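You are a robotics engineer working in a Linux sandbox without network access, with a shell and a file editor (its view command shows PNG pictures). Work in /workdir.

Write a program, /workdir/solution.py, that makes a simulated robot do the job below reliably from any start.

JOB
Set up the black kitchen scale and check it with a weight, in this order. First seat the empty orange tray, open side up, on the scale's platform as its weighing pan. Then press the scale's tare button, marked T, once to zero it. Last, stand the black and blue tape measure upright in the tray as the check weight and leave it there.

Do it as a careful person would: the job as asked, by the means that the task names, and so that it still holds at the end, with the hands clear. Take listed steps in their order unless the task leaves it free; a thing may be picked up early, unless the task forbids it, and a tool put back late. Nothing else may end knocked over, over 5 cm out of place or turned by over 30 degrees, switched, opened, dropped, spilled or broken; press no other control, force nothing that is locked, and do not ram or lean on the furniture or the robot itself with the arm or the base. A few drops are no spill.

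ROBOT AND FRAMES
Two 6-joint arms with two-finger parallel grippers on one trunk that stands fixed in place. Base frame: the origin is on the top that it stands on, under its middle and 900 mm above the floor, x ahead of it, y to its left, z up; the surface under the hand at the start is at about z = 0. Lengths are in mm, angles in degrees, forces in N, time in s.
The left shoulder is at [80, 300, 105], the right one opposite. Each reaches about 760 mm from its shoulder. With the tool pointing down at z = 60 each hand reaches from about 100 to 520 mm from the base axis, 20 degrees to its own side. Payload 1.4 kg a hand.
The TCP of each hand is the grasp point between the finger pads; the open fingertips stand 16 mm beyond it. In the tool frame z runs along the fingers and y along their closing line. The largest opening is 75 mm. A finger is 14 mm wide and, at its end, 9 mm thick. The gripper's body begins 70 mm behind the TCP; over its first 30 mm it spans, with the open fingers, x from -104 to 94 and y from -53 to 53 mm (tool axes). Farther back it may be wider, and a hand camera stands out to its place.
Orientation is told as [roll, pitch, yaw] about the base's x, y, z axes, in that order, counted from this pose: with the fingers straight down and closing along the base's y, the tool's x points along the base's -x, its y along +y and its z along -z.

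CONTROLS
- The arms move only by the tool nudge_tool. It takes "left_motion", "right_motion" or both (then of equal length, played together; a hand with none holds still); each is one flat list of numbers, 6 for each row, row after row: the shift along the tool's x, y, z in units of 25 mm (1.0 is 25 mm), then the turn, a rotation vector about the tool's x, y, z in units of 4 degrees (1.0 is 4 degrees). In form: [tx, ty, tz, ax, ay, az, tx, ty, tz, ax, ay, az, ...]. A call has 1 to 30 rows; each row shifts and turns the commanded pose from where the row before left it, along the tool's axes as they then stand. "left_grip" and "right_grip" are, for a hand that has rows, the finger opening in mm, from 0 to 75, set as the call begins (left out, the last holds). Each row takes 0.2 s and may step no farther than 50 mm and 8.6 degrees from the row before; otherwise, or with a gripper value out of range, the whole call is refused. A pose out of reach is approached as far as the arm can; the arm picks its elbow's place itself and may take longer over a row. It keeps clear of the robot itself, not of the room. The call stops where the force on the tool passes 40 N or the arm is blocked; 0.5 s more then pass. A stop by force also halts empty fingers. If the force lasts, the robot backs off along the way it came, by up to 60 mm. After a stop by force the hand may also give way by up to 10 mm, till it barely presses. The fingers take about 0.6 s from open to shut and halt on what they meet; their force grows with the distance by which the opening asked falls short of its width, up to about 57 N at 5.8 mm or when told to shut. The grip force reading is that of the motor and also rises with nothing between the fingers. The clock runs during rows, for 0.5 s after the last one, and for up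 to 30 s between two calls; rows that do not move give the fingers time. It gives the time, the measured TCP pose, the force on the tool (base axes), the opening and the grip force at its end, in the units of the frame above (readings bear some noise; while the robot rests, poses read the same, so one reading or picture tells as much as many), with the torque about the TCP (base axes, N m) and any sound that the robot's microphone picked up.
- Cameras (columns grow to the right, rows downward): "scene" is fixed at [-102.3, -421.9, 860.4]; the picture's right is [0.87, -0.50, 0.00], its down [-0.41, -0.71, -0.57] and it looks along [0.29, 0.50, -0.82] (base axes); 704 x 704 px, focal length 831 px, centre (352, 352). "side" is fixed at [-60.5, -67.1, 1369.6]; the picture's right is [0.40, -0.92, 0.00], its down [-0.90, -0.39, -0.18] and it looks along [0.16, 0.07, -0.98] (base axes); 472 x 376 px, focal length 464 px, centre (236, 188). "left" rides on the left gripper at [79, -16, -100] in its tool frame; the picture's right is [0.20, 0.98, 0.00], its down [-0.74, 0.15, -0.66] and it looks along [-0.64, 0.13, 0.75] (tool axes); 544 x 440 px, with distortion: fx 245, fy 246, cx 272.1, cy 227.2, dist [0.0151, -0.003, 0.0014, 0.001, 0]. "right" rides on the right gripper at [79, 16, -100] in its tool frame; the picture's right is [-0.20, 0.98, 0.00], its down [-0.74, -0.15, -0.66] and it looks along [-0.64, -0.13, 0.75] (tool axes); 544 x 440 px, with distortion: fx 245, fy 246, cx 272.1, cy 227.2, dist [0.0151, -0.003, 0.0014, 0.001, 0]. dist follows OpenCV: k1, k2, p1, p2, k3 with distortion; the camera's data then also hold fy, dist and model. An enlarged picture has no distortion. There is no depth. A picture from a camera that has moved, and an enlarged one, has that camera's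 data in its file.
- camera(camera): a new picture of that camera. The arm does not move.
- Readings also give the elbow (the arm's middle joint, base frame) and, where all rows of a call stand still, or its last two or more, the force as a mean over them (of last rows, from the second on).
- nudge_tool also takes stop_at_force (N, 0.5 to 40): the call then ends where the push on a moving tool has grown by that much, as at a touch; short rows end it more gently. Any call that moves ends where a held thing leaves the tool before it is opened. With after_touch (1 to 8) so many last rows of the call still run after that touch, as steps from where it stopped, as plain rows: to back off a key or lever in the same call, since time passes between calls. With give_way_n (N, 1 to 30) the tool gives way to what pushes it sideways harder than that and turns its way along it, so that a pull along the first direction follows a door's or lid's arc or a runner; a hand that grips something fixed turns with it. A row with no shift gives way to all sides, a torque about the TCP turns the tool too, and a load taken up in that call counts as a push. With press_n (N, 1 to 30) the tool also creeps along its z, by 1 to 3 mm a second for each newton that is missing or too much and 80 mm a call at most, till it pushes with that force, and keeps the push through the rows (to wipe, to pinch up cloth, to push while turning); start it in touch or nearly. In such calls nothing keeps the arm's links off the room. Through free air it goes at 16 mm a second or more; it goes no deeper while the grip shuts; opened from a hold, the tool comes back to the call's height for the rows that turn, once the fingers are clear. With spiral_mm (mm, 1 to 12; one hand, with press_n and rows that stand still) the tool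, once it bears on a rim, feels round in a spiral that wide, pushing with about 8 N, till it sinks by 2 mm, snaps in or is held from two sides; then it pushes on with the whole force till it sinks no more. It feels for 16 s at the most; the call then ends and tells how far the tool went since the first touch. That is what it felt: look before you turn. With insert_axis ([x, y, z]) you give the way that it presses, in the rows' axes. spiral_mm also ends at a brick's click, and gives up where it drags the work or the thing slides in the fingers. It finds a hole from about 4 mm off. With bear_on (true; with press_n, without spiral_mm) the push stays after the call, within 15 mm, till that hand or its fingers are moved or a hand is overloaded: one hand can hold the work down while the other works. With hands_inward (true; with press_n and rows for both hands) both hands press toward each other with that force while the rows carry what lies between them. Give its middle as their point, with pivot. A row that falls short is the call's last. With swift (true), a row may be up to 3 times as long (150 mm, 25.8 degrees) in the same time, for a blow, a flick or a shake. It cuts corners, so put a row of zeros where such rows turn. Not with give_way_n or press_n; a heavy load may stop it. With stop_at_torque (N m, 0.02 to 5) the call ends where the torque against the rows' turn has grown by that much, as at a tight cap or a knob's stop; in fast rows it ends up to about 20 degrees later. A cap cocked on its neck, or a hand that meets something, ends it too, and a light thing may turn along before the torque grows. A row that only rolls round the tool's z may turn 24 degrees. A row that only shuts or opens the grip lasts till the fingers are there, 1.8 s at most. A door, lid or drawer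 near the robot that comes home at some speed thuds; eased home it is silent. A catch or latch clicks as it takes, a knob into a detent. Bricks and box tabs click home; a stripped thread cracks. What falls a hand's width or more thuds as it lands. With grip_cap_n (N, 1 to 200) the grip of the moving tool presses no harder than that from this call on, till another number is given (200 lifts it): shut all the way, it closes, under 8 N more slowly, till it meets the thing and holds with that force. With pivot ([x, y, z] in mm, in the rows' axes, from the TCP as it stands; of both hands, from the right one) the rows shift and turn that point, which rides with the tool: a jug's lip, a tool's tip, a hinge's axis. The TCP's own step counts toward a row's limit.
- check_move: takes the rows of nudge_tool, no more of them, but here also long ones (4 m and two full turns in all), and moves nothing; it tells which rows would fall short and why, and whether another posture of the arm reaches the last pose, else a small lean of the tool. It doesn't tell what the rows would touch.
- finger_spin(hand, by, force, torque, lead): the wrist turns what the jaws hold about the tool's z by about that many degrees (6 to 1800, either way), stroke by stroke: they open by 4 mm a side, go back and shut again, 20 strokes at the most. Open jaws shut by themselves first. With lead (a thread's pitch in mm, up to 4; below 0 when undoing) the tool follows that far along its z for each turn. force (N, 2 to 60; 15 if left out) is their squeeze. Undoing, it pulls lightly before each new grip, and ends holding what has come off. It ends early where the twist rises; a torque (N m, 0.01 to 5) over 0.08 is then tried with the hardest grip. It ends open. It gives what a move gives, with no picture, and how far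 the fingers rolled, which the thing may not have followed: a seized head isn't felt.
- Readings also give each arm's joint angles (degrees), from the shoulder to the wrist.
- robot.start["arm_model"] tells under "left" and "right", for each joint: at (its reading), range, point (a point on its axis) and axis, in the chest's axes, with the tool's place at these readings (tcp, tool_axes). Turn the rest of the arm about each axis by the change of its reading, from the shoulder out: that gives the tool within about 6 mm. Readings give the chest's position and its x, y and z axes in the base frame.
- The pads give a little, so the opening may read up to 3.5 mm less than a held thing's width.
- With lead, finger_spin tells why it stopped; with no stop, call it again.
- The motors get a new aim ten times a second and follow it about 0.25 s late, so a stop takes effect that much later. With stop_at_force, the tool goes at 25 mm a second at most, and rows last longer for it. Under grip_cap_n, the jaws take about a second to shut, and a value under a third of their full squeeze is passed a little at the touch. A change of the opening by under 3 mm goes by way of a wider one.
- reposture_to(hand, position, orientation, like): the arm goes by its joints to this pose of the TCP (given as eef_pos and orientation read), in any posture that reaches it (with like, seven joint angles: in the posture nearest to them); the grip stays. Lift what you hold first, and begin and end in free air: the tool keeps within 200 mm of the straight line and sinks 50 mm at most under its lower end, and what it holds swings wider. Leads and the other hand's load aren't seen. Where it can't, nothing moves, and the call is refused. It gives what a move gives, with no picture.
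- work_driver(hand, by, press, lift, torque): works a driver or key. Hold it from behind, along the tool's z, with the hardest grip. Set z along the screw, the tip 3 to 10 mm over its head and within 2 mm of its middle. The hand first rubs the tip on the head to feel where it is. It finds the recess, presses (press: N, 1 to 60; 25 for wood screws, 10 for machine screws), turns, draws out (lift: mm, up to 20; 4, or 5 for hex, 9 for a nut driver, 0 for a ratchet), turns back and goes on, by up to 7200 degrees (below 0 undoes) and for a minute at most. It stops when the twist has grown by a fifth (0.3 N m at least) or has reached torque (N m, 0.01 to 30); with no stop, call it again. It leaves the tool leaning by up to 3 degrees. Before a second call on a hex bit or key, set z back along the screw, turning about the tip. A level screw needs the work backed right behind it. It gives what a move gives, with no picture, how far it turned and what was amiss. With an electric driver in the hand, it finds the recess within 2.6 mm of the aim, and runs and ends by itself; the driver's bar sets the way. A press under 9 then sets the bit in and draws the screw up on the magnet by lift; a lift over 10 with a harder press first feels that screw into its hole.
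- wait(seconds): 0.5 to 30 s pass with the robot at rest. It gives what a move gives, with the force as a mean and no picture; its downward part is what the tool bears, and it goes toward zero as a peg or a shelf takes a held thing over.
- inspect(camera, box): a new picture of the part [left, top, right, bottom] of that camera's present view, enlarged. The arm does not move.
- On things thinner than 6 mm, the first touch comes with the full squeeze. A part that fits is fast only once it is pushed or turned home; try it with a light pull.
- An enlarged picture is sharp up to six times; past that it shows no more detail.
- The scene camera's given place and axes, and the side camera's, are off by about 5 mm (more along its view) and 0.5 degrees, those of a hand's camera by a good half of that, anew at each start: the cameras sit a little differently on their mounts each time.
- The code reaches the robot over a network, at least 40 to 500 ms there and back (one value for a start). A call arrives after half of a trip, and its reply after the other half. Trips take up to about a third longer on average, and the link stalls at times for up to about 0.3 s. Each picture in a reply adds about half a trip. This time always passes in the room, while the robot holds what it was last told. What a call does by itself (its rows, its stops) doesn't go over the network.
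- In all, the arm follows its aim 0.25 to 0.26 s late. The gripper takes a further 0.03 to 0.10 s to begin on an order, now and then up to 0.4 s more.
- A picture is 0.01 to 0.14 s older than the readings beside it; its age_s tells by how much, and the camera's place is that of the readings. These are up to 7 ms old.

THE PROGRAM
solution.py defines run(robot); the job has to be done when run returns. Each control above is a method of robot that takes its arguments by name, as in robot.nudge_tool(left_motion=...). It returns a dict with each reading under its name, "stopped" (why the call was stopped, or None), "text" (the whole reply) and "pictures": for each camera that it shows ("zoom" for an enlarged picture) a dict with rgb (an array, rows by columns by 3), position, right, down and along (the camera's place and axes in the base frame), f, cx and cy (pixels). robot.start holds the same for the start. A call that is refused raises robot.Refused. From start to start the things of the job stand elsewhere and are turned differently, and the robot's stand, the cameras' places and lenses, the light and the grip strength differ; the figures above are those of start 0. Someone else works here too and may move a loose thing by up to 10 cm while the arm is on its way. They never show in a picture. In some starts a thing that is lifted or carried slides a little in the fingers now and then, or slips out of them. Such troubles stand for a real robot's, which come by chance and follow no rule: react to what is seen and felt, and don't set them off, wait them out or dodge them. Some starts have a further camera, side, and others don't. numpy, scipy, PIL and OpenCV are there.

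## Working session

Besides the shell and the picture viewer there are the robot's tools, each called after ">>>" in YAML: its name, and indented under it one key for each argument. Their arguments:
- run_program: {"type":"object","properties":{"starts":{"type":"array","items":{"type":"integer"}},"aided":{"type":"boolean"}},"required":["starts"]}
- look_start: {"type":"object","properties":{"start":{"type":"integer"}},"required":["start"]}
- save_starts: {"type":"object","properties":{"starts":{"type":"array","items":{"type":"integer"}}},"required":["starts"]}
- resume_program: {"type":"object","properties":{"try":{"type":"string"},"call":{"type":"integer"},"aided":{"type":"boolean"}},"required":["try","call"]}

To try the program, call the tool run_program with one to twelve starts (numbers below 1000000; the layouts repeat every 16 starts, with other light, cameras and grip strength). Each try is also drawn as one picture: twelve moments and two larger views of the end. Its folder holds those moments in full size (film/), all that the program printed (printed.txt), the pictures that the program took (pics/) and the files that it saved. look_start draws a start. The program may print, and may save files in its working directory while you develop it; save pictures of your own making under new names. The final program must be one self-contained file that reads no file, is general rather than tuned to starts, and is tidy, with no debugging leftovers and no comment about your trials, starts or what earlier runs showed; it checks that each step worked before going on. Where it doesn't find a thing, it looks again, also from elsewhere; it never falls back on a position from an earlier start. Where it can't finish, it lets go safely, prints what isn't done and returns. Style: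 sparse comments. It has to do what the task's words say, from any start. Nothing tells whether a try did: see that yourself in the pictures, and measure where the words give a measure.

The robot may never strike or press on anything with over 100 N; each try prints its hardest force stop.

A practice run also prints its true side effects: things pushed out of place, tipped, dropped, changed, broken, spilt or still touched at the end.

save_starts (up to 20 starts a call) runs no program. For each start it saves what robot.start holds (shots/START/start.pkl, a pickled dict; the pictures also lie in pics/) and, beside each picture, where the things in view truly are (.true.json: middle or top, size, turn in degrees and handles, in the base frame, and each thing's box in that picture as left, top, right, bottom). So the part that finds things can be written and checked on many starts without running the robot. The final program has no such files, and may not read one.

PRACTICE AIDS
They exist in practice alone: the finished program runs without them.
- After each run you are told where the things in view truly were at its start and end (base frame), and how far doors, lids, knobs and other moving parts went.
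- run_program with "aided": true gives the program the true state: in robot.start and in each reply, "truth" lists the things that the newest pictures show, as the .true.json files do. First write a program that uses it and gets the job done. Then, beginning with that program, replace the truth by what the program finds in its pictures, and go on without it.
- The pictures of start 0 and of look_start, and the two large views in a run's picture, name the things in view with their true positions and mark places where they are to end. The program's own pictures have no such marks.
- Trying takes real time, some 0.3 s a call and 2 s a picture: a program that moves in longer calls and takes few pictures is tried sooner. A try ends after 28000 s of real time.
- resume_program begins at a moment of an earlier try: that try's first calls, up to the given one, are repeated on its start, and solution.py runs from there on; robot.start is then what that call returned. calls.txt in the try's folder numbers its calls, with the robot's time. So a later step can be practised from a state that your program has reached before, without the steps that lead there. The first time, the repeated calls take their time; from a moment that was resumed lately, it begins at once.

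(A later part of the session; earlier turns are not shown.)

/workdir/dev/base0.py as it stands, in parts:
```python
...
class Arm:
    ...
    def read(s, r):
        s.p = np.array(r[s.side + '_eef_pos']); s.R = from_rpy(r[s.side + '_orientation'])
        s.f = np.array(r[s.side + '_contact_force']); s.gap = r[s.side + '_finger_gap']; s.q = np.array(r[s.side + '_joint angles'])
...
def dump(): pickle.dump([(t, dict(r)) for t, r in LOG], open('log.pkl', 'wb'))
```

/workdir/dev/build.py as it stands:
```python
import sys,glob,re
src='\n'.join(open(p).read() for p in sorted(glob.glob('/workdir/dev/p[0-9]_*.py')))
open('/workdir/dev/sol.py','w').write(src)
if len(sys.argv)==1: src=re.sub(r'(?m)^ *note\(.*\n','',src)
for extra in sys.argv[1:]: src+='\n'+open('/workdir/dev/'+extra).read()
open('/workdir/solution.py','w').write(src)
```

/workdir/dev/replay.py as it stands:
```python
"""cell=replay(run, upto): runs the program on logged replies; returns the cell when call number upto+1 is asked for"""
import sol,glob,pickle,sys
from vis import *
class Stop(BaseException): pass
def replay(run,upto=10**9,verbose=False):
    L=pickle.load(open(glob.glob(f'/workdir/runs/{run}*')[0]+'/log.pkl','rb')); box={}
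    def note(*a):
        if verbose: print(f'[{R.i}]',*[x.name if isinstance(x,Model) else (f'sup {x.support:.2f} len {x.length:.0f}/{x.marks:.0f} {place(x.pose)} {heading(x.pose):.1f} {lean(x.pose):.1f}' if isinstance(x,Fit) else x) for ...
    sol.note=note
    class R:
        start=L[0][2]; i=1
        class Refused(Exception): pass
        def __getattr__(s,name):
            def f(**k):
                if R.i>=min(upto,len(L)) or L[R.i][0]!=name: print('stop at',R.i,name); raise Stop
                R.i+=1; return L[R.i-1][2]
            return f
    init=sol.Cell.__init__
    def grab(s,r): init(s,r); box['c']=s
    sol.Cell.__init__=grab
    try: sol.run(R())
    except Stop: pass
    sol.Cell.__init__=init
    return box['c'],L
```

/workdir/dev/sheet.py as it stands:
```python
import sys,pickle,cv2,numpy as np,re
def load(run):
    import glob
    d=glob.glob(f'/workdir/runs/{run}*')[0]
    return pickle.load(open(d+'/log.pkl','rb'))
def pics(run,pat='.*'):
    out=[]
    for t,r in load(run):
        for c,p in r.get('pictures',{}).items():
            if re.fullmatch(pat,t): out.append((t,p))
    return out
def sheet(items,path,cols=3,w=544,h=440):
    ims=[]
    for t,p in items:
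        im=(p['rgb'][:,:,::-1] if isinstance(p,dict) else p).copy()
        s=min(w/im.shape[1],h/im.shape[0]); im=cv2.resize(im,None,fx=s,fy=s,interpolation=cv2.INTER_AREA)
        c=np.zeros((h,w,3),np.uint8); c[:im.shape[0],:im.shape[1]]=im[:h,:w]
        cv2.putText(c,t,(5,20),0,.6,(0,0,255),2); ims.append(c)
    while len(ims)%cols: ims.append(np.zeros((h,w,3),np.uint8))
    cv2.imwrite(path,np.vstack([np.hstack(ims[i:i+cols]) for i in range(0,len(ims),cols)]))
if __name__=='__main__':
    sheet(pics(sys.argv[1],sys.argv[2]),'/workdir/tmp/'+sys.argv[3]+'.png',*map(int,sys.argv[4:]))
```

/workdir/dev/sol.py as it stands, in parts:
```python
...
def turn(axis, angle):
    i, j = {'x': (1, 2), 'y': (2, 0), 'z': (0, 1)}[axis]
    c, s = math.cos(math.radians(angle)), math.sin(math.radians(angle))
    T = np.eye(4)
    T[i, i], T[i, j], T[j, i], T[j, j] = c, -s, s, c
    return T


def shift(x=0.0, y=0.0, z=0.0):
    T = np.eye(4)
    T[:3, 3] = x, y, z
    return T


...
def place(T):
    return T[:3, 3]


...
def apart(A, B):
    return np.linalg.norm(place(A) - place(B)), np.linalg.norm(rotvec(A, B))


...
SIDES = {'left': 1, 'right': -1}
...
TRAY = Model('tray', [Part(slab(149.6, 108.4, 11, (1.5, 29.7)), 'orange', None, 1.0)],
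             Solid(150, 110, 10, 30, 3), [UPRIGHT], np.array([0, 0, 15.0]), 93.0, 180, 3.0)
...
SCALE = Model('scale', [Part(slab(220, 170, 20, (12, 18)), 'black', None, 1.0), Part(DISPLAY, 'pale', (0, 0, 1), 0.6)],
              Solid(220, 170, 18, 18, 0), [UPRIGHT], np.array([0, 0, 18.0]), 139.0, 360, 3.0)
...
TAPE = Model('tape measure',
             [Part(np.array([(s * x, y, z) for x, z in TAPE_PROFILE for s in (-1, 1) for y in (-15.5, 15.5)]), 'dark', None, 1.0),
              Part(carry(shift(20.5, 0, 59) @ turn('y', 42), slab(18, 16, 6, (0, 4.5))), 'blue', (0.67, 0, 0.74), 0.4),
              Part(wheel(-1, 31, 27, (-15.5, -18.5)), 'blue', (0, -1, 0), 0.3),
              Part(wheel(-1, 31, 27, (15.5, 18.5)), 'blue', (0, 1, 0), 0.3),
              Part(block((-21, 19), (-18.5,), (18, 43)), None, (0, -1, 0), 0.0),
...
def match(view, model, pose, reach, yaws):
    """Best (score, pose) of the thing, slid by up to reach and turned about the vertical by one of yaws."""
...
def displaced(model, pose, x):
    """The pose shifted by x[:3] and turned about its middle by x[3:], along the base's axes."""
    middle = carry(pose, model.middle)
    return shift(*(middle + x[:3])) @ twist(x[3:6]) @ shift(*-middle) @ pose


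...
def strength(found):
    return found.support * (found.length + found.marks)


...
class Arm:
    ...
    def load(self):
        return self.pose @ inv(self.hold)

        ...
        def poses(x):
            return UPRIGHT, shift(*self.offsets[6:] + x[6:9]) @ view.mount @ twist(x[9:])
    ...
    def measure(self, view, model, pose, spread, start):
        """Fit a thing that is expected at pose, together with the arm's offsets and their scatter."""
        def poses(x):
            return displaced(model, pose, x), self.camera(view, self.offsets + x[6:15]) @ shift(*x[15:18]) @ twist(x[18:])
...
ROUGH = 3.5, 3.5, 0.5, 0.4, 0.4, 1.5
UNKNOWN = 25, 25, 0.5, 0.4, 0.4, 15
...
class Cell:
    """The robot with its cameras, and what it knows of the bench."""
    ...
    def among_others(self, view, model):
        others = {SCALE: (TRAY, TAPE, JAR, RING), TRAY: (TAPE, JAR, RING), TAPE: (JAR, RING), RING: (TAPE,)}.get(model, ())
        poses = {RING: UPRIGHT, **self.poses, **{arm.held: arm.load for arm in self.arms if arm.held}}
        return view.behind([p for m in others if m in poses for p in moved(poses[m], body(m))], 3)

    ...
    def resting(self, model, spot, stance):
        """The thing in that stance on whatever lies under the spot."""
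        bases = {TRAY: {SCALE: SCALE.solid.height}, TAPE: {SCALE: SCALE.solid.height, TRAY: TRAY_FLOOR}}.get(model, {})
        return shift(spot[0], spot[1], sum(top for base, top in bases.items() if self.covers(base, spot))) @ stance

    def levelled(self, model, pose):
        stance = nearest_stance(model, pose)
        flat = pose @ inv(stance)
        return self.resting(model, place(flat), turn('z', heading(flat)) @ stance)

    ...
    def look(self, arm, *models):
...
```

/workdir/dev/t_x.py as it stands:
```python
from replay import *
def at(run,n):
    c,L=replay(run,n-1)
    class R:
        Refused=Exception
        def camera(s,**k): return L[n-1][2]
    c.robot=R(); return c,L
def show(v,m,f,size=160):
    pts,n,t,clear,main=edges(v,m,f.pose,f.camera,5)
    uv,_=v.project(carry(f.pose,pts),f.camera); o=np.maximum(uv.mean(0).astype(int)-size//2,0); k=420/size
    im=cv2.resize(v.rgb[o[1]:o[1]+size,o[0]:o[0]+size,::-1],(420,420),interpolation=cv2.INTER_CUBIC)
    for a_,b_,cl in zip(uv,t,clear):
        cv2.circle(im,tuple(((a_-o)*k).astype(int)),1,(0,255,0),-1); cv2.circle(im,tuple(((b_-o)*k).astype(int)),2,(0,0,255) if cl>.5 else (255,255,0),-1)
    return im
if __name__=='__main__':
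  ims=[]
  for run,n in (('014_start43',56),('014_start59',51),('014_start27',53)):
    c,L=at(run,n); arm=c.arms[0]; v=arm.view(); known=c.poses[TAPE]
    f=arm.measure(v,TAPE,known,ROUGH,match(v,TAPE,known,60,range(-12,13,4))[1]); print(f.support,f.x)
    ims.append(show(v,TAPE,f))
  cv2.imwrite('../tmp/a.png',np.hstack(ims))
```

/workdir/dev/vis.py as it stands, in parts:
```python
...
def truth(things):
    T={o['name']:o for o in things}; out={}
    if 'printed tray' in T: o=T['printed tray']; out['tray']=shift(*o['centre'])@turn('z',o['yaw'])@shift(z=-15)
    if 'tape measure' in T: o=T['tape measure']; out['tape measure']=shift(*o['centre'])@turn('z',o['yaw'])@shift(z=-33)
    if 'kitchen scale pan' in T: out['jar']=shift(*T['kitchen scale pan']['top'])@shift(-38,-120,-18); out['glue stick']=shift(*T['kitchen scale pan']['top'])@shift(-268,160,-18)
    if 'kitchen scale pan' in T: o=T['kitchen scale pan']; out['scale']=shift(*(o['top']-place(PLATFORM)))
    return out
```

```bash
cd /workdir/dev; cat t_458.py; echo ------; cat t_y.py; echo -----; cat exp12.py; echo ----; cat hook.py; ls ../runs | tail -30
```

```text
import sys,json,pickle,glob
exec(open('/workdir/dev/sol.py').read())
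def note(*a): pass
np.set_printoptions(precision=1,suppress=True,linewidth=200)
from PIL import Image
run=sys.argv[1]
def pic(f):
    p=json.load(open(f[:-3]+'json')); p['rgb']=np.array(Image.open(f).convert('RGB')); return p
st=pickle.load(open('/workdir/shots/0/start.pkl','rb'))
def mount(side):
    v=View(st['pictures'][side]); r,p,y=st[side+'_orientation']
    return inv(shift(*st[side+'_eef_pos'])@turn('z',y)@turn('y',p)@turn('x',r)@DOWN)@v.pose
ims=[]
for n in sys.argv[2:]:
    f=glob.glob(f'/workdir/runs/{run}/pics/{n}_*.png')[0]; side='left' if 'left' in f else 'right'
    v=View(pic(f)); M=mount(side); tool=v.pose@inv(M)
    fm=fit(v,finger_model(75),lambda x:(UPRIGHT,shift(*x[:3])@M@twist(x[3:])),np.diag([2.5]*3+[.3]*3)**2,searches=(7,5,3,2),noise=.8)
    M2=fm.camera
    v2=v.behind(moved(tool,finger_pieces(75)+palm_pieces(side,75)),4)
    best=None
    for s in [place(tool)[:2]]:
        for stn in TAPE.stances[1:2]:
            sc,P=match(v2,TAPE,shift(*s)@stn,90,range(0,360,8))
            if best is None or sc>best[0]: best=sc,P
    P=best[1]
    # tape level on the bench, camera free
    fd=fit(v2,TAPE,lambda x:(displaced(TAPE,P,np.r_[0,0,0,0,0,x[6]]),shift(*x[:3])@v.pose@twist(x[3:6])),np.diag([15,15,15,3,3,3,15.])**2)
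    T=fd.camera@inv(M2)
    rel=inv(fd.pose)@T
    print(n,'read tool',place(tool),'mount',fm.x[:3],'| sup %.2f len %.0f/%.0f'%(fd.support,fd.length,fd.marks),'lean %.0f'%lean(fd.pose),'tool z',place(T)[2].round(1),'tool in tape',place(rel),'ty',rel[:3,1].round(2)*100,'tz',rel[:3,2]*100, 'at',carry(fd.pose,TAPE.middle),'yaw %.0f'%heading(fd.pose))
    im=v.rgb[:,:,::-1].copy()
    for p in TAPE.parts:
        uv,_=v.project(carry(fd.pose,p.points),fd.camera); cv2.polylines(im,[np.round((uv[hull(uv)]-.5)*8).astype(np.int32)],True,(0,255,0),1,cv2.LINE_AA,3)
    ims.append(im)
while len(ims)%3: ims.append(ims[0]*0)
cv2.imwrite('/workdir/tmp/a.png',np.vstack([np.hstack(ims[i:i+3]) for i in range(0,len(ims),3)]))
------
import sol,sys
from t_x import *
import sheet as S
"""re-run the hand looks of a log in order, with the present code"""
def looks(run,lo=0,hi=10**9):
    L=pickle.load(open(glob.glob(f'/workdir/runs/{run}')[0]+'/log.pkl','rb')); N=open(glob.glob(f'/workdir/runs/{run}')[0]+'/notes.txt').read().split('\n')
    out=[]
    class R:
        start=L[0][2]; Refused=Exception
        def camera(s,**k): return L[R.i][2]
    c=Cell(R()); M={m.name[:4]:m for m in (SCALE,TRAY,TAPE)}; rng=np.random.default_rng(0)
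    def note(*a):
        if a[0] in('hand','bearing') and a[2] not in NEIGHBOURS and lo<=R.i+1<=hi:
            f=a[4]; t=tr.get(a[2].name,UPRIGHT); print(f' [{R.i+1}] {a[2].name[:4]} sur {a[3]:.1f} sup {f.support:.2f} len {f.length:.0f}/{f.marks:.0f} err {(place(f.pose)-place(t))[:2]}',end='')
            if f.length: out.append(show(a[5],a[2],f,200))
    sol.note=note
    for i,(n,k,r) in enumerate(L):
        R.i=i
        if 'time_s' in r and 'left_joint angles' in r: c.readings=r
        ms=[M[l.split()[3][:4]] for l in N if l.startswith(f'[{i+1}] hand') and l.split()[3][:4] in M]
        if n=='camera' and k['camera'] in SIDES and ms and not any(l.startswith(f'[{i+1}] held') for l in N):
            tr=truth(r['truth']['things'] if isinstance(r['truth'],dict) else r['truth']); arm=c.arms[k['camera']=='right']
            if arm.gap>25 and arm.gap<34 and TAPE not in ms and place(arm.pose)[0]>400: continue
            for m in (SCALE,TRAY,TAPE):
                if m.name in tr and (m not in c.poses or apart(c.poses[m],tr[m.name])[0]>25): c.poses[m],c.spreads[m]=shift(*rng.normal(0,2,2))@tr[m.name],ROUGH
            try: c.look(arm,*ms)
            except Setback as e: print(' SETBACK',end='')
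            if lo<=i+1<=hi: print()
    return out
if __name__=='__main__':
    ims=[]
    for a in sys.argv[1:]:
        run,lo,hi=a.split(':'); print(run); ims+=looks(run,int(lo),int(hi))
    S.sheet([('',i) for i in ims[:20]],'../tmp/a.png',5,256,256)
-----
import os
_pick = pick
_EXP = {}
def pick(cell, model, options):
    plan = _pick(cell, model, options)
    if model is TAPE and not _EXP:
        _EXP['done'] = True
        arm = plan.arm
        rng = np.random.default_rng(int(os.getcwd().split('start')[-1]))
        path = carry_path(arm, TAPE, arm.hold, arm.load, lifted(TAPE, goal(cell, plan.seat)))
        n = int(rng.uniform(0, 0.33) * len(path))
        if n:
            arm.follow(path[:n], chunk=7)
        pose, room, first = arm.load, Room(arm, cell.poses, TAPE), rng.choice((1, -1))
        for angle, sign in itertools.product((48, 40, 32, 24), (first, -first)):
            end = displaced(TAPE, pose, np.r_[0, 0, 0, angle * sign * pose[:3, 0]])
            end = shift(z=50 - lowest(TAPE, end)) @ end
            path = arm.glide(arm.pose, end @ arm.hold, 15, spare=3)
            if path and min(room.clearance(q, 60, True) for q in path) > 6:
                arm.follow(path)
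                break
        note('DROP', place(arm.load), lean(arm.load))
        cell.call('nudge_tool', **{f'{arm.side}_motion': [0.0] * 18, f'{arm.side}_grip': 75.0})
        arm.nudge(np.zeros((3, 6)), 0)
    return plan
----

import pickle, traceback, time as _time
_LOG, _TXT = [], []
np.set_printoptions(precision=1, suppress=True, linewidth=220)
_STATE = {'truth': {}, 't': 0.0}
def _fmt(a):
    if isinstance(a, Model): return a.name
    if isinstance(a, Fit):
        t = _STATE['truth'].get(_STATE.get('m')); e = ''
        return f'sup {a.support:.2f} len {a.length:.0f}/{a.marks:.0f} at {place(a.pose)} yaw {heading(a.pose):.1f} lean {lean(a.pose):.1f}'
    if isinstance(a, Plan): return f'hold {place(a.hold.pose)} yaw {heading(a.hold.pose @ DOWN):.0f} tilt {np.degrees(np.arcsin(-a.hold.pose[2, 0])):.0f} gap {a.hold.gap} seat {place(a.seat.pose)} {heading(a.seat.pose):.0f} {lean(a.seat.pose):.0f}'
    if isinstance(a, (float, np.floating)): return f'{a:.2f}'
    return str(a)
def note(*args):
    line = f'[{len(_LOG)}] ' + ' '.join(_fmt(a) for a in args if not isinstance(a, View) and a is not None)
    _TXT.append(line)
    if isinstance(args[-1], View):
        v, m, f = args[-1], args[2], args[4]
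        im = v.rgb[:, :, ::-1].copy()
        cs, _ = cv2.findContours((v.depth < 1e4).astype(np.uint8), cv2.RETR_LIST, cv2.CHAIN_APPROX_NONE); cv2.drawContours(im, cs, -1, (255, 0, 255), 1)
        if f is not None:
            for p in m.parts:
                uv, _ = v.project(carry(f.pose, p.points), getattr(f, 'camera', None))
                cv2.polylines(im, [np.round((uv[hull(uv)] - .5) * 8).astype(np.int32)], True, (0, 255, 0), 1, cv2.LINE_AA, 3)
        cv2.imwrite(f'fit_{len(_LOG):03d}_{len(_TXT):03d}_{args[0]}_{m.name[:4]}.jpg', im)
class _Robot:
    def __init__(s, robot):
        s._r, s.start, s.Refused = robot, robot.start, robot.Refused
        _LOG.append(('start', {}, dict(robot.start)))
    def __getattr__(s, name):
        def f(**k):
            r = getattr(s._r, name)(**k)
            _LOG.append((name, k, dict(r)))
            extra = [f'{a}: {b}' for a, b in r.items() if any(w in a for w in ('reach', 'sound', 'hear', 'short'))]
            if r.get('stopped') or extra: _TXT.append(f'[{len(_LOG)}] ! {r.get("stopped")} {extra}')
            if 'truth' in r and r.get('pictures'):
                th = r['truth']['things'] if isinstance(r['truth'], dict) else r['truth']
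                _TXT.append(f'[{len(_LOG)}]    true ' + ' '.join(f"{o['name'][-7:]} {o.get('centre', o.get('top'))} {o.get('yaw')} {o.get('tilt', '')}" for o in th if o['name'] in ('printed tray', 'tape measure', 'kitchen scale pan')).replace('.0', ''))
            return r
        return f
_run = run
def run(robot):
    try:
        _run(_Robot(robot))
    except Exception:
        _TXT.append(traceback.format_exc()); print(traceback.format_exc()[-600:])
    finally:
        pickle.dump(_LOG, open('log.pkl', 'wb')); open('notes.txt', 'w').write('\n'.join(_TXT) + '\n')
035_start420
036_start420
037_start426
037_start429
037_start438
038_start450
038_start451
038_start452
038_start453
038_start454
038_start455
038_start456
038_start457
038_start458
038_start459
038_start460
038_start461
039_start451
040_start451
041_start451
041_start462
042_start451
043_start464
043_start465
043_start467
043_start468
043_start469
043_start471
043_start472
043_start475
```

```bash
cd /workdir/dev; cat ../runs/043_start468/notes.txt | cut -c1-220 | tail -50; cat t_reg.py; cat t_451b.py; cat t_plan.py
```

```text
[75] fixed side tape measure 0.52 sup 0.51 len 94/16 at [264.4 -69.   -0. ] yaw 21.0 lean 0.0
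[78]    true ed tray [448, 73, 33] -90 0 ale pan [448, 70, 18] -90  measure [67, -72, 34] 151 101
[79]    true ed tray [448, 73, 33] -90 0 ale pan [448, 70, 18] -90  measure [67, -72, 34] 151 101
[79] fixed scene tape measure 0.51 sup 0.29 len 84/0 at [398.3  96.2  21. ] yaw 8.4 lean 0.0
[80]    true ed tray [448, 73, 33] -90 0 ale pan [448, 70, 18] -90  measure [67, -72, 34] 151 101
[80] fixed scene tape measure 0.61 sup 0.57 len 71/0 at [ 378.6 -239.7    0. ] yaw 87.7 lean 0.0
[81]    true ed tray [448, 73, 33] -90 0 ale pan [448, 70, 18] -90  measure [67, -72, 34] 151 101
[81] fixed scene tape measure 0.60 sup 0.50 len 90/0 at [ 79.6 -66.2   0. ] yaw 87.4 lean 0.0
[82]    true ed tray [448, 73, 33] -90 0 ale pan [448, 70, 18] -90  measure [67, -72, 34] 151 101
[83]    true ed tray [448, 73, 33] -90 0 ale pan [448, 70, 18] -90  measure [67, -72, 34] 151 101
[83] fixed side tape measure 0.60 sup 0.71 len 165/21 at [ 65.6 -70.7   0. ] yaw 147.2 lean 0.0
[83] state ['the tape measure does not stand in the tray'] [2.2 3.8 0.1]
[83] plan right tape measure 28.20 20.85 hold [ 0.  0. 42.] yaw 0 tilt 35 gap 68.0 seat [0. 0. 3.] 105 0
[87]    true ed tray [448, 73, 33] -90 0 ale pan [448, 70, 18] -90  measure [67, -72, 34] 151 101
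[87] mount right [-0.7  0.1  0.1  0.2  0.2  0.2] 218.84 0.88 0.55
[87] bearing right ring 0.81 sup 0.34 len 29/0 at [-0.  0.  0.] yaw -0.0 lean 0.0
[87] hand right tape measure 0.35 sup 0.74 len 60/0 at [ 65.6 -70.5   0. ] yaw 147.3 lean 0.0
[89]    true ed tray [448, 73, 33] -90 0 ale pan [448, 70, 18] -90  measure [67, -72, 34] 151 101
[89] bearing right ring 1.03 sup 0.47 len 25/0 at [-0.  0.  0.] yaw -0.0 lean 0.0
[89] hand right tape measure 2.57 sup 0.89 len 78/0 at [ 64.2 -69.5   0. ] yaw 147.5 lean 0.0
[92] gripped 31.90 [ 1.9  0.4 41.6]
[98]    true ed tray [448, 73, 33] -90 0 ale pan [448, 70, 18] -90  measure [444, 82, 115] 22 103
[98] hand right tray 0.72 sup 1.00 len 269/0 at [449.7  70.9  18. ] yaw -90.9 lean 0.0
[104] set down [ 3.8  1.7 -3.3] [3.1, 2.7, 3.5]
[108]    true ed tray [451, 75, 33] -90 0 ale pan [448, 70, 18] -90  measure [453, 76, 56] 19 101
[108] hand right scale 0.69 sup 0.95 len 459/168 at [433.1  67.7  -0. ] yaw -0.7 lean 0.1
[108] hand right tray 1.20 sup 0.98 len 363/0 at [450.2  71.5  18.1] yaw -90.9 lean 0.1
[108] hand right tape measure 0.30 sup 0.72 len 128/0 at [464.5  70.4  21. ] yaw 10.5 lean 0.0
[108] hand right jar 2.20 sup 1.00 len 104/0 at [414.8 -54.1  -0.1] yaw 3.2 lean 0.1
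[108] state [] [2.6 4.1 0.1]
[111]    true ed tray [451, 75, 33] -90 0 ale pan [448, 70, 18] -90  measure [453, 76, 56] 19 101
[112]    true ed tray [451, 75, 33] -90 0 ale pan [448, 70, 18] -90  measure [453, 76, 56] 19 101
[112] fixed scene tray 0.49 sup 0.00 len 0/0 at [131. 547.   0.] yaw 78.0 lean 0.0
[113]    true ed tray [451, 75, 33] -90 0 ale pan [448, 70, 18] -90  measure [453, 76, 56] 19 101
[113] fixed scene tray 0.32 sup 0.72 len 129/0 at [447.1  72.   18. ] yaw 90.2 lean 0.0
[114]    true ed tray [451, 75, 33] -90 0 ale pan [448, 70, 18] -90  measure [453, 76, 56] 19 101
[114] fixed scene tape measure 0.48 sup 0.36 len 62/49 at [451.4  77.7  21. ] yaw 18.7 lean 0.0
[115]    true ed tray [451, 75, 33] -90 0 ale pan [448, 70, 18] -90  measure [453, 76, 56] 19 101
[115] fixed scene tape measure 0.53 sup 0.65 len 78/0 at [ 397.8 -202.8   17. ] yaw 0.4 lean 90.0
[116]    true ed tray [451, 75, 33] -90 0 ale pan [448, 70, 18] -90  measure [453, 76, 56] 19 101
[117]    true ed tray [451, 75, 33] -90 0 ale pan [448, 70, 18] -90  measure [453, 76, 56] 19 101
[117] fixed side tray 0.90 sup 0.99 len 472/0 at [452.   73.3  18. ] yaw 89.8 lean 0.0
[118]    true ed tray [451, 75, 33] -90 0 ale pan [448, 70, 18] -90  measure [453, 76, 56] 19 101
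[118] fixed side tape measure 0.55 sup 0.55 len 140/2 at [264.6 -69.2  -0. ] yaw -159.3 lean 0.1
[121]    true ed tray [451, 75, 33] -90 0 ale pan [448, 70, 18] -90  measure [453, 76, 56] 19 101
[121] hand left scale 4.85 sup 0.96 len 385/176 at [433.   67.7  -0.1] yaw -0.5 lean 0.1
[121] hand left tray 0.56 sup 0.99 len 335/0 at [452.9  72.1  18.1] yaw 89.9 lean 0.2
[121] hand left tape measure 0.31 sup 0.93 len 171/0 at [456.6  73.1  21. ] yaw 15.6 lean 0.0
[121] hand left jar 2.21 sup 0.89 len 174/0 at [415.3 -54.5  -0.1] yaw 3.1 lean 0.0
[121] state [] [5.3 4.6 0.1]
"""regression of hand looks over logged runs: summary per model"""
import io,contextlib,re,sys
from multiprocessing import Pool
import t_y,glob,os,numpy as np
t_y.show=lambda *a:None
def one(run):
    f=io.StringIO()
    with contextlib.redirect_stdout(f): t_y.looks(run)
    return run,f.getvalue()
if __name__=='__main__':
    runs=[os.path.basename(d) for p in sys.argv[1:] for d in sorted(glob.glob(f'/workdir/runs/{p}*'))]
    with Pool(2) as p: R=p.map(one,runs)
    S={}
    for run,t in R:
        for m in re.finditer(r'\[(\d+)\] (\w+) sur ([\d.]+) sup ([\d.]+) len (\d+)/(\d+) err \[\s*(\S+)\s+(\S+)\s*\]',t):
            S.setdefault(m[2],[]).append((run[:3]+run[9:]+':'+m[1],*map(float,m.groups()[2:])))
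        if 'SETBACK' in t: print(run,'SETBACK',t.count('SETBACK'))
    for k,v in S.items():
        a=np.array([x[1:] for x in v]); print(k,len(v),'sup',np.percentile(a[:,1],[0,5,25,50]).round(2),'sur',np.percentile(a[:,0],[50,90,100]).round(1),'marks',np.percentile(a[:,3],[5,25,50]).round(),'err rms',np.sqrt((a[:,4:]**2).mean(0)).round(1))
        if k!='ring': print('   worst',[(x[0],x[2]) for x in sorted(v,key=lambda x:x[2])[:7]])
from t_plan import *
for yaw in range(0,360,30):
  for k in (1,2):
    x,y=242,108
    c=cell_for(3); c.vacated[TRAY]=c.poses[TRAY]; c.vacated[TAPE]=c.poses[TAPE]; c.poses[TRAY]=c.poses[SCALE]@PLATFORM@turn('z',-90)
    P=turn('z',yaw+20)@TAPE.stances[k]; c.poses[TAPE]=shift(x-carry(P,TAPE.middle)[0],y-carry(P,TAPE.middle)[1])@P; t0=time.time()
    p=next(plans(c,TAPE,c.poses[TAPE],seats(TAPE),TIPS),None)
    if p: print(yaw+20,k,show(p),'tool z %.1f'%place(c.poses[TAPE]@p.hold.pose)[2])
import sol,sys
from vis import *
sol.note=lambda *a:None
class R:
    pass
def cell_for(i):
    s=pickle.load(open(f'../shots/{i}/start.pkl','rb')); tr=truth(json.load(open(f'../shots/{i}/pics/000_side.true.json'))['things'])
    r=R(); r.start=s; c=Cell(r); c.readings=dict(s)
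    for side,sg in SIDES.items(): c.readings[side+'_joint angles']=[-55,-12,0,95,85,90,0]
    c.poses={m:tr[m.name] for m in (SCALE,TRAY,TAPE,JAR,GLUE_STICK)}; c.vacated={}
    return c
def show(a): return f'{a.arm.side} {a.score:.0f} {a.room:.0f} hold {place(a.hold.pose)} yaw {heading(a.hold.pose @ DOWN):.0f} tilt {np.degrees(np.arcsin(-a.hold.pose[2, 0])):.0f} seat {place(a.seat.pose)} {heading(a.seat.pose):.0f} {lean(a.seat.pose):.0f}'
if __name__=='__main__':
  for i in range(16):
    c=cell_for(i); line=f'{i}'; t0=time.time()
    for m in (TRAY,TAPE):
        try: p=choose(c,m,seats(m)+stopovers(c,m)); line+=' | '+show(p); c.vacated[m]=c.poses[m]; c.poses[m]=goal(c,p.seat)
        except Setback as e: line+=' | FAIL'
    _,a,q,_=viewpoint(c,SCALE); _,b,_,T=press_station(c); line+=f' | view {a.side[0]} {heading(forward(a.side,q)@DOWN):.0f} {180-lean(forward(a.side,q)):.0f} press {b.side[0]} {heading(T@DOWN):.0f} {180-lean(T):.0f}'
    print(line,f'{time.time()-t0:.1f}s')
```

```bash
cd /workdir/dev; cat t_x.py | head -40; cat vis.py | head -50; ls ../runs/043_start468/*.jpg | grep tape | tail -12; python3 - <<'E'
import cv2,glob,numpy as np
fs=[f for f in sorted(glob.glob('/workdir/runs/043_start468/fit_*tape.jpg')) if any(f'fit_{n:03d}' in f for n in (69,83,87,89,108,114,121))]
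ims=[cv2.resize(cv2.imread(f),(480,400)) for f in fs][:8]
while len(ims)%4: ims.append(ims[0]*0)
print(fs)
cv2.imwrite('/workdir/tmp/a.png',np.vstack([np.hstack(ims[i:i+4]) for i in range(0,len(ims),4)]))
E
```

```text
from replay import *
def at(run,n):
    c,L=replay(run,n-1)
    class R:
        Refused=Exception
        def camera(s,**k): return L[n-1][2]
    c.robot=R(); return c,L
def show(v,m,f,size=160):
    pts,n,t,clear,main=edges(v,m,f.pose,f.camera,5)
    uv,_=v.project(carry(f.pose,pts),f.camera); o=np.maximum(uv.mean(0).astype(int)-size//2,0); k=420/size
    im=cv2.resize(v.rgb[o[1]:o[1]+size,o[0]:o[0]+size,::-1],(420,420),interpolation=cv2.INTER_CUBIC)
    for a_,b_,cl in zip(uv,t,clear):
        cv2.circle(im,tuple(((a_-o)*k).astype(int)),1,(0,255,0),-1); cv2.circle(im,tuple(((b_-o)*k).astype(int)),2,(0,0,255) if cl>.5 else (255,255,0),-1)
    return im
if __name__=='__main__':
  ims=[]
  for run,n in (('014_start43',56),('014_start59',51),('014_start27',53)):
    c,L=at(run,n); arm=c.arms[0]; v=arm.view(); known=c.poses[TAPE]
    f=arm.measure(v,TAPE,known,ROUGH,match(v,TAPE,known,60,range(-12,13,4))[1]); print(f.support,f.x)
    ims.append(show(v,TAPE,f))
  cv2.imwrite('../tmp/a.png',np.hstack(ims))
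import pickle,json,glob,sys,time
from sol import *
import sheet as S
np.set_printoptions(precision=1,suppress=True,linewidth=200)
def q_of(r,side):
    a=r[side+'_joint angles']; s=SIDES[side]
    return np.array([-s*a[0],a[1],a[3],a[4],s*(a[5]-90),s*a[6]])
def robot_pieces(r,own=None):
    out=list(MAST_POLE)
    for side in SIDES:
        q=q_of(r,side); T=forward(side,q); g=r[side+'_finger_gap']
        out+=moved(T,finger_pieces(g)+palm_pieces(side,g)+([] if own==side else camera_pieces(side)))+link_pieces(side,q)
    return out
def draw(view,items,cam=None,mask=True):
    im=view.rgb[:,:,::-1].copy()
    if mask:
        cs,_=cv2.findContours((view.depth<1e4).astype(np.uint8),cv2.RETR_LIST,cv2.CHAIN_APPROX_NONE); cv2.drawContours(im,cs,-1,(255,0,255),1)
    for model,pose in items:
        for p in model.parts:
            uv,_=view.project(carry(pose,p.points),cam); cv2.polylines(im,[np.round((uv[hull(uv)]-.5)*8).astype(np.int32)],True,(0,255,0) if p.facing is None else (0,255,255),1,cv2.LINE_AA,3)
    return im
def truth(things):
    T={o['name']:o for o in things}; out={}
    if 'printed tray' in T: o=T['printed tray']; out['tray']=shift(*o['centre'])@turn('z',o['yaw'])@shift(z=-15)
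    if 'tape measure' in T: o=T['tape measure']; out['tape measure']=shift(*o['centre'])@turn('z',o['yaw'])@shift(z=-33)
    if 'kitchen scale pan' in T: out['jar']=shift(*T['kitchen scale pan']['top'])@shift(-38,-120,-18); out['glue stick']=shift(*T['kitchen scale pan']['top'])@shift(-268,160,-18)
    if 'kitchen scale pan' in T: o=T['kitchen scale pan']; out['scale']=shift(*(o['top']-place(PLATFORM)))
    return out
../runs/043_start468/fit_075_103_fixed_tape.jpg
../runs/043_start468/fit_079_106_fixed_tape.jpg
../runs/043_start468/fit_080_108_fixed_tape.jpg
../runs/043_start468/fit_081_110_fixed_tape.jpg
../runs/043_start468/fit_083_113_fixed_tape.jpg
../runs/043_start468/fit_087_119_hand_tape.jpg
../runs/043_start468/fit_089_122_hand_tape.jpg
../runs/043_start468/fit_108_130_hand_tape.jpg
../runs/043_start468/fit_114_139_fixed_tape.jpg
../runs/043_start468/fit_115_141_fixed_tape.jpg
../runs/043_start468/fit_118_146_fixed_tape.jpg
../runs/043_start468/fit_121_150_hand_tape.jpg
['/workdir/runs/043_start468/fit_069_086_hand_tape.jpg', '/workdir/runs/043_start468/fit_069_087_search_tape.jpg', '/workdir/runs/043_start468/fit_069_088_search_tape.jpg', '/workdir/runs/043_start468/fit_069_089_search_tape.jpg', '/workdir/runs/043_start468/fit_069_090_search_tape.jpg', '/workdir/runs/043_start468/fit_069_091_search_tape.jpg', '/workdir/runs/043_start468/fit_069_092_search_tape.jpg', '/workdir/runs/043_start468/fit_083_113_fixed_tape.jpg', '/workdir/runs/043_start468/fit_087_119_hand_tape.jpg', '/workdir/runs/043_start468/fit_089_122_hand_tape.jpg', '/workdir/runs/043_start468/fit_108_130_hand_tape.jpg', '/workdir/runs/043_start468/fit_114_139_fixed_tape.jpg', '/workdir/runs/043_start468/fit_121_150_hand_tape.jpg']
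```

View /workdir/tmp/a.png

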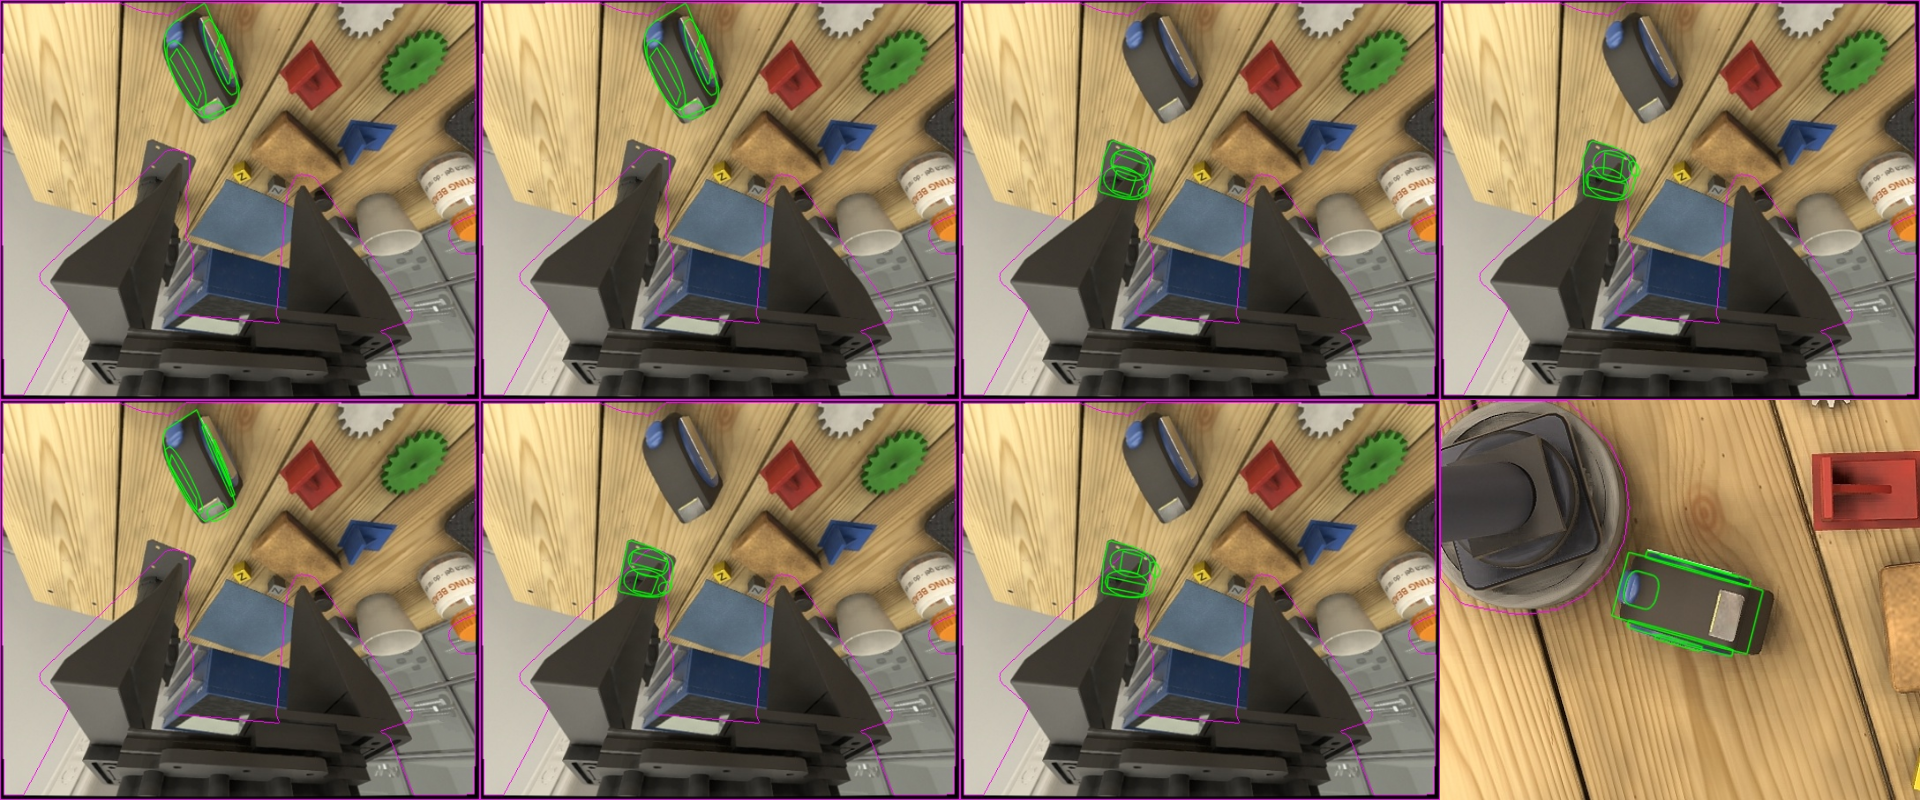

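```bash
cd /workdir/dev; cat > t_edge.py <<'E'
"""upright vs on-edge strengths in logged hand looks"""
import sol,sys,os
from t_x import *
from multiprocessing import Pool
sol.note=lambda *a:None
EDGE=[shift(z=33.8)@turn('y',a)@shift(z=-32) for a in (-101,101)]
def looks(run):
    d=glob.glob(f'/workdir/runs/{run}')[0]
    L=pickle.load(open(d+'/log.pkl','rb')); N=open(d+'/notes.txt').read().split('\n')
    class R:
        start=L[0][2]; Refused=Exception
        def camera(s,**k): return L[R.i][2]
    c=Cell(R()); M={m.name[:4]:m for m in (SCALE,TRAY,TAPE)}; rng=np.random.default_rng(0); out=[]
    for i,(n,k,r) in enumerate(L):
        R.i=i
        if 'time_s' in r and 'left_joint angles' in r: c.readings=r
        ms=[M[l.split()[3][:4]] for l in N if l.startswith(f'[{i+1}] hand') and l.split()[3][:4] in M]
        if n=='camera' and k['camera'] in SIDES and ms and not any(l.startswith(f'[{i+1}] held') for l in N):
            th=r['truth']['things'] if isinstance(r['truth'],dict) else r['truth']
            tr=truth(th); arm=c.arms[k['camera']=='right']
            if arm.gap>25 and arm.gap<34 and TAPE not in ms and place(arm.pose)[0]>400: continue
            for m in (SCALE,TRAY):
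                if m.name in tr and (m not in c.poses or apart(c.poses[m],tr[m.name])[0]>25): c.poses[m],c.spreads[m]=shift(*rng.normal(0,2,2))@tr[m.name],ROUGH
            try: view=c.look(arm,*[m for m in ms if m is not TAPE])
            except Setback as e: continue
            o=next((o for o in th if o['name']=='tape measure'),None)
            if TAPE in ms and o:
                close=c.among_others(view,TAPE); res=[]
                for st in TAPE.stances[:1]+EDGE:
                    sc,P=match(close,TAPE,c.resting(TAPE,o['centre'],st),40,range(0,360,12))
                    P=c.levelled(TAPE,P) if st is TAPE.stances[0] else P
                    fs=[arm.measure(close,TAPE,p,UNKNOWN,p) for p in (P,displaced(TAPE,P,(0,0,0,0,0,180)))]
                    f=max(fs,key=strength); res.append((sc,f.support,f.length,f.marks,strength(f)))
                out.append((run,i+1,o.get('tilt',0),o['centre'][2],res))
    return out
if __name__=='__main__':
    runs=[os.path.basename(d) for p in sys.argv[1:] for d in sorted(glob.glob(f'/workdir/runs/{p}*')) if os.path.exists(d+'/log.pkl')]
    with Pool(2) as p: R=sum(p.map(looks,runs),[])
    pickle.dump(R,open('../tmp/edge.pkl','wb'))
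    for run,i,tilt,z,res in R:
        if not 80<abs(tilt)<95: print(run[:3],run[9:],i,tilt,z,' | '.join('%.2f %.2f %3.0f/%3.0f %3.0f'%r for r in res),' ratio %.2f'%(max(res[1][4],res[2][4])/max(res[0][4],1)))
E
python3 build.py hook.py >/dev/null; python3 build.py; time python3 t_edge.py 043_start468 043_start464 017_start10
```

```text
043 468 54 1 33.0 0.72 0.99 227/  0 225 | 0.71 0.95 247/  0 234 | 0.79 0.93 237/  0 220  ratio 1.04
043 468 57 1 33.0 0.71 0.97 232/  0 225 | 0.66 0.95 245/  0 232 | 0.78 0.93 240/  0 223  ratio 1.03
043 468 69 101 34.0 0.59 0.56 148/  2  84 | 0.75 0.94 198/ 57 238 | 0.75 0.87 200/  0 173  ratio 2.82
043 468 87 101 34.0 0.79 0.95  35/  0  34 | 0.71 0.82 106/  0  87 | 0.84 0.79  86/  0  68  ratio 2.59
043 468 89 101 34.0 0.52 0.46  51/  0  23 | 0.63 0.90 100/  0  90 | 0.63 0.98  98/  0  96  ratio 4.09
043 468 108 101 56.0 0.72 0.64 160/  0 102 | 0.82 0.87 203/  0 177 | 0.88 0.89 185/  0 165  ratio 1.73
043 468 121 101 56.0 0.88 0.94 172/  0 161 | 0.77 0.99 236/  0 235 | 0.87 0.94 179/  0 167  ratio 1.46
043 464 63 1 33.0 0.74 0.86 186/ 58 210 | 0.58 0.86 193/  0 166 | 0.73 0.89 215/  0 191  ratio 0.91
043 464 65 1 33.0 0.68 0.80 130/ 58 151 | 0.59 0.85 194/  0 165 | 0.71 0.87 223/  0 193  ratio 1.28
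043 464 81 1 33.0 0.95 0.99 174/  0 172 | 0.93 0.99 244/  0 243 | 0.90 0.90 171/  0 154  ratio 1.41
043 464 86 1 33.0 0.79 0.88 199/ 60 228 | 0.63 0.93 244/  0 226 | 0.80 0.95 249/  0 237  ratio 1.04
043 464 89 1 33.0 0.69 0.94 189/  0 178 | 0.67 0.87 211/  0 185 | 0.77 0.90 215/  0 193  ratio 1.08
043 464 97 1 33.0 0.87 0.97 167/ 62 224 | 0.84 0.82 162/  0 133 | 0.83 0.98 238/  0 233  ratio 1.04
043 464 99 1 33.0 0.81 0.97 230/ 58 280 | 0.64 0.84 179/  0 150 | 0.78 0.94 235/  0 221  ratio 0.79
043 464 102 1 33.0 0.77 0.96 221/ 58 270 | 0.58 0.90 208/  0 188 | 0.76 0.93 233/  0 216  ratio 0.80
043 464 118 1 55.0 0.86 0.93 160/ 58 203 | 0.64 0.81 174/  0 142 | 0.82 0.77 179/  0 138  ratio 0.70
017 100 49 1 33.0 0.80 0.98 224/  0 219 | 0.77 0.96 193/  0 186 | 0.83 0.92 226/  0 208  ratio 0.95
017 100 51 1 33.0 0.82 0.98 234/  0 229 | 0.78 0.98 256/  0 252 | 0.83 0.92 233/  0 214  ratio 1.10
017 100 68 1 55.0 0.87 0.99 236/  0 233 | 0.85 0.99 242/  0 240 | 0.85 0.90 170/  0 153  ratio 1.03
017 101 55 1 33.0 0.73 0.95 231/  0 220 | 0.75 0.97 255/  0 247 | 0.77 0.90 230/  0 207  ratio 1.12
017 101 58 1 33.0 0.73 0.91 221/  0 200 | 0.70 0.94 247/  0 232 | 0.77 0.89 231/  0 205  ratio 1.16
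017 101 74 1 55.0 0.87 0.84 181/  0 153 | 0.84 0.81 174/  0 140 | 0.84 0.75 175/  0 131  ratio 0.92
017 102 57 1 33.0 0.63 0.81 196/  0 158 | 0.57 0.74 186/  0 138 | 0.63 0.76 193/  0 146  ratio 0.93
017 102 59 1 33.0 0.63 0.78 194/  0 152 | 0.57 0.74 185/  0 137 | 0.63 0.76 187/  0 141  ratio 0.93
017 102 78 1 55.0 0.85 0.98 173/  0 170 | 0.82 0.99 238/  0 237 | 0.85 0.90 175/  0 157  ratio 1.39
017 103 49 1 33.0 0.84 0.93 168/  0 156 | 0.84 0.95 241/  0 230 | 0.83 0.85 171/  0 146  ratio 1.47
017 103 52 1 33.0 0.79 0.90 204/  0 183 | 0.75 0.88 224/  0 197 | 0.80 0.85 210/  0 179  ratio 1.08
017 103 71 1 55.0 0.86 0.92 182/  0 167 | 0.86 0.88 209/  0 183 | 0.86 0.87 179/  0 157  ratio 1.10
017 104 56 1 33.0 0.47 0.77 161/  0 123 | 0.42 0.74 154/  0 114 | 0.52 0.76 161/  0 122  ratio 0.99
017 104 58 1 33.0 0.69 0.79 167/  0 132 | 0.85 0.77 167/  0 129 | 0.94 0.78 168/  0 130  ratio 0.99
017 104 77 1 55.0 0.86 0.97 172/  0 167 | 0.83 0.98 231/  0 226 | 0.85 0.89 174/  0 155  ratio 1.35
017 105 50 1 33.0 0.87 0.92 154/  0 142 | 0.68 0.90 169/  0 152 | 0.87 0.90 169/  0 152  ratio 1.07
017 105 53 1 33.0 0.82 0.96 162/175 323 | 0.69 0.69 125/142 184 | 0.70 0.77 151/133 220  ratio 0.68
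017 105 55 1 33.0 0.84 0.96 193/121 303 | 0.68 0.68 132/143 187 | 0.68 0.78 160/136 231  ratio 0.76
017 105 57 1 33.0 0.85 0.98 214/125 332 | 0.64 0.70 126/146 189 | 0.64 0.80 165/148 251  ratio 0.76
017 105 75 1 55.0 0.87 0.96 201/125 314 | 0.68 0.69 125/149 189 | 0.68 0.78 148/150 232  ratio 0.74
017 106 50 1 33.0 0.91 0.92 145/ 58 187 | 0.75 0.78 156/  0 122 | 0.87 0.90 220/  0 199  ratio 1.06
017 106 52 1 33.0 0.90 0.90 199/ 58 232 | 0.70 0.73 152/  0 110 | 0.86 0.87 221/  0 193  ratio 0.83
017 106 67 1 55.0 0.87 0.90 159/ 55 193 | 0.70 0.85 180/  0 152 | 0.83 0.86 199/  0 171  ratio 0.89
017 108 50 1 33.0 0.90 0.91 224/  0 204 | 0.82 0.98 256/  0 251 | 0.86 0.87 217/  0 189  ratio 1.23
017 108 52 1 33.0 0.89 0.98 236/  0 230 | 0.81 0.95 249/  0 238 | 0.84 0.91 233/  0 213  ratio 1.03
017 108 69 1 55.0 0.85 0.82 185/ 72 212 | 0.80 0.71 148/ 70 155 | 0.76 0.66 142/ 72 141  ratio 0.73
017 109 45 1 33.0 0.71 0.98 229/  0 224 | 0.67 0.97 254/  0 246 | 0.75 0.92 237/  0 218  ratio 1.10
017 109 48 1 33.0 0.72 0.97 228/  0 220 | 0.67 0.98 246/  0 241 | 0.76 0.92 234/  0 216  ratio 1.09
017 109 63 1 55.0 0.88 0.88 188/  0 164 | 0.85 0.81 174/  0 141 | 0.84 0.71 163/  0 115  ratio 0.86
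real	2m6.164s
user	3m55.199s
sys	0m1.677s
```

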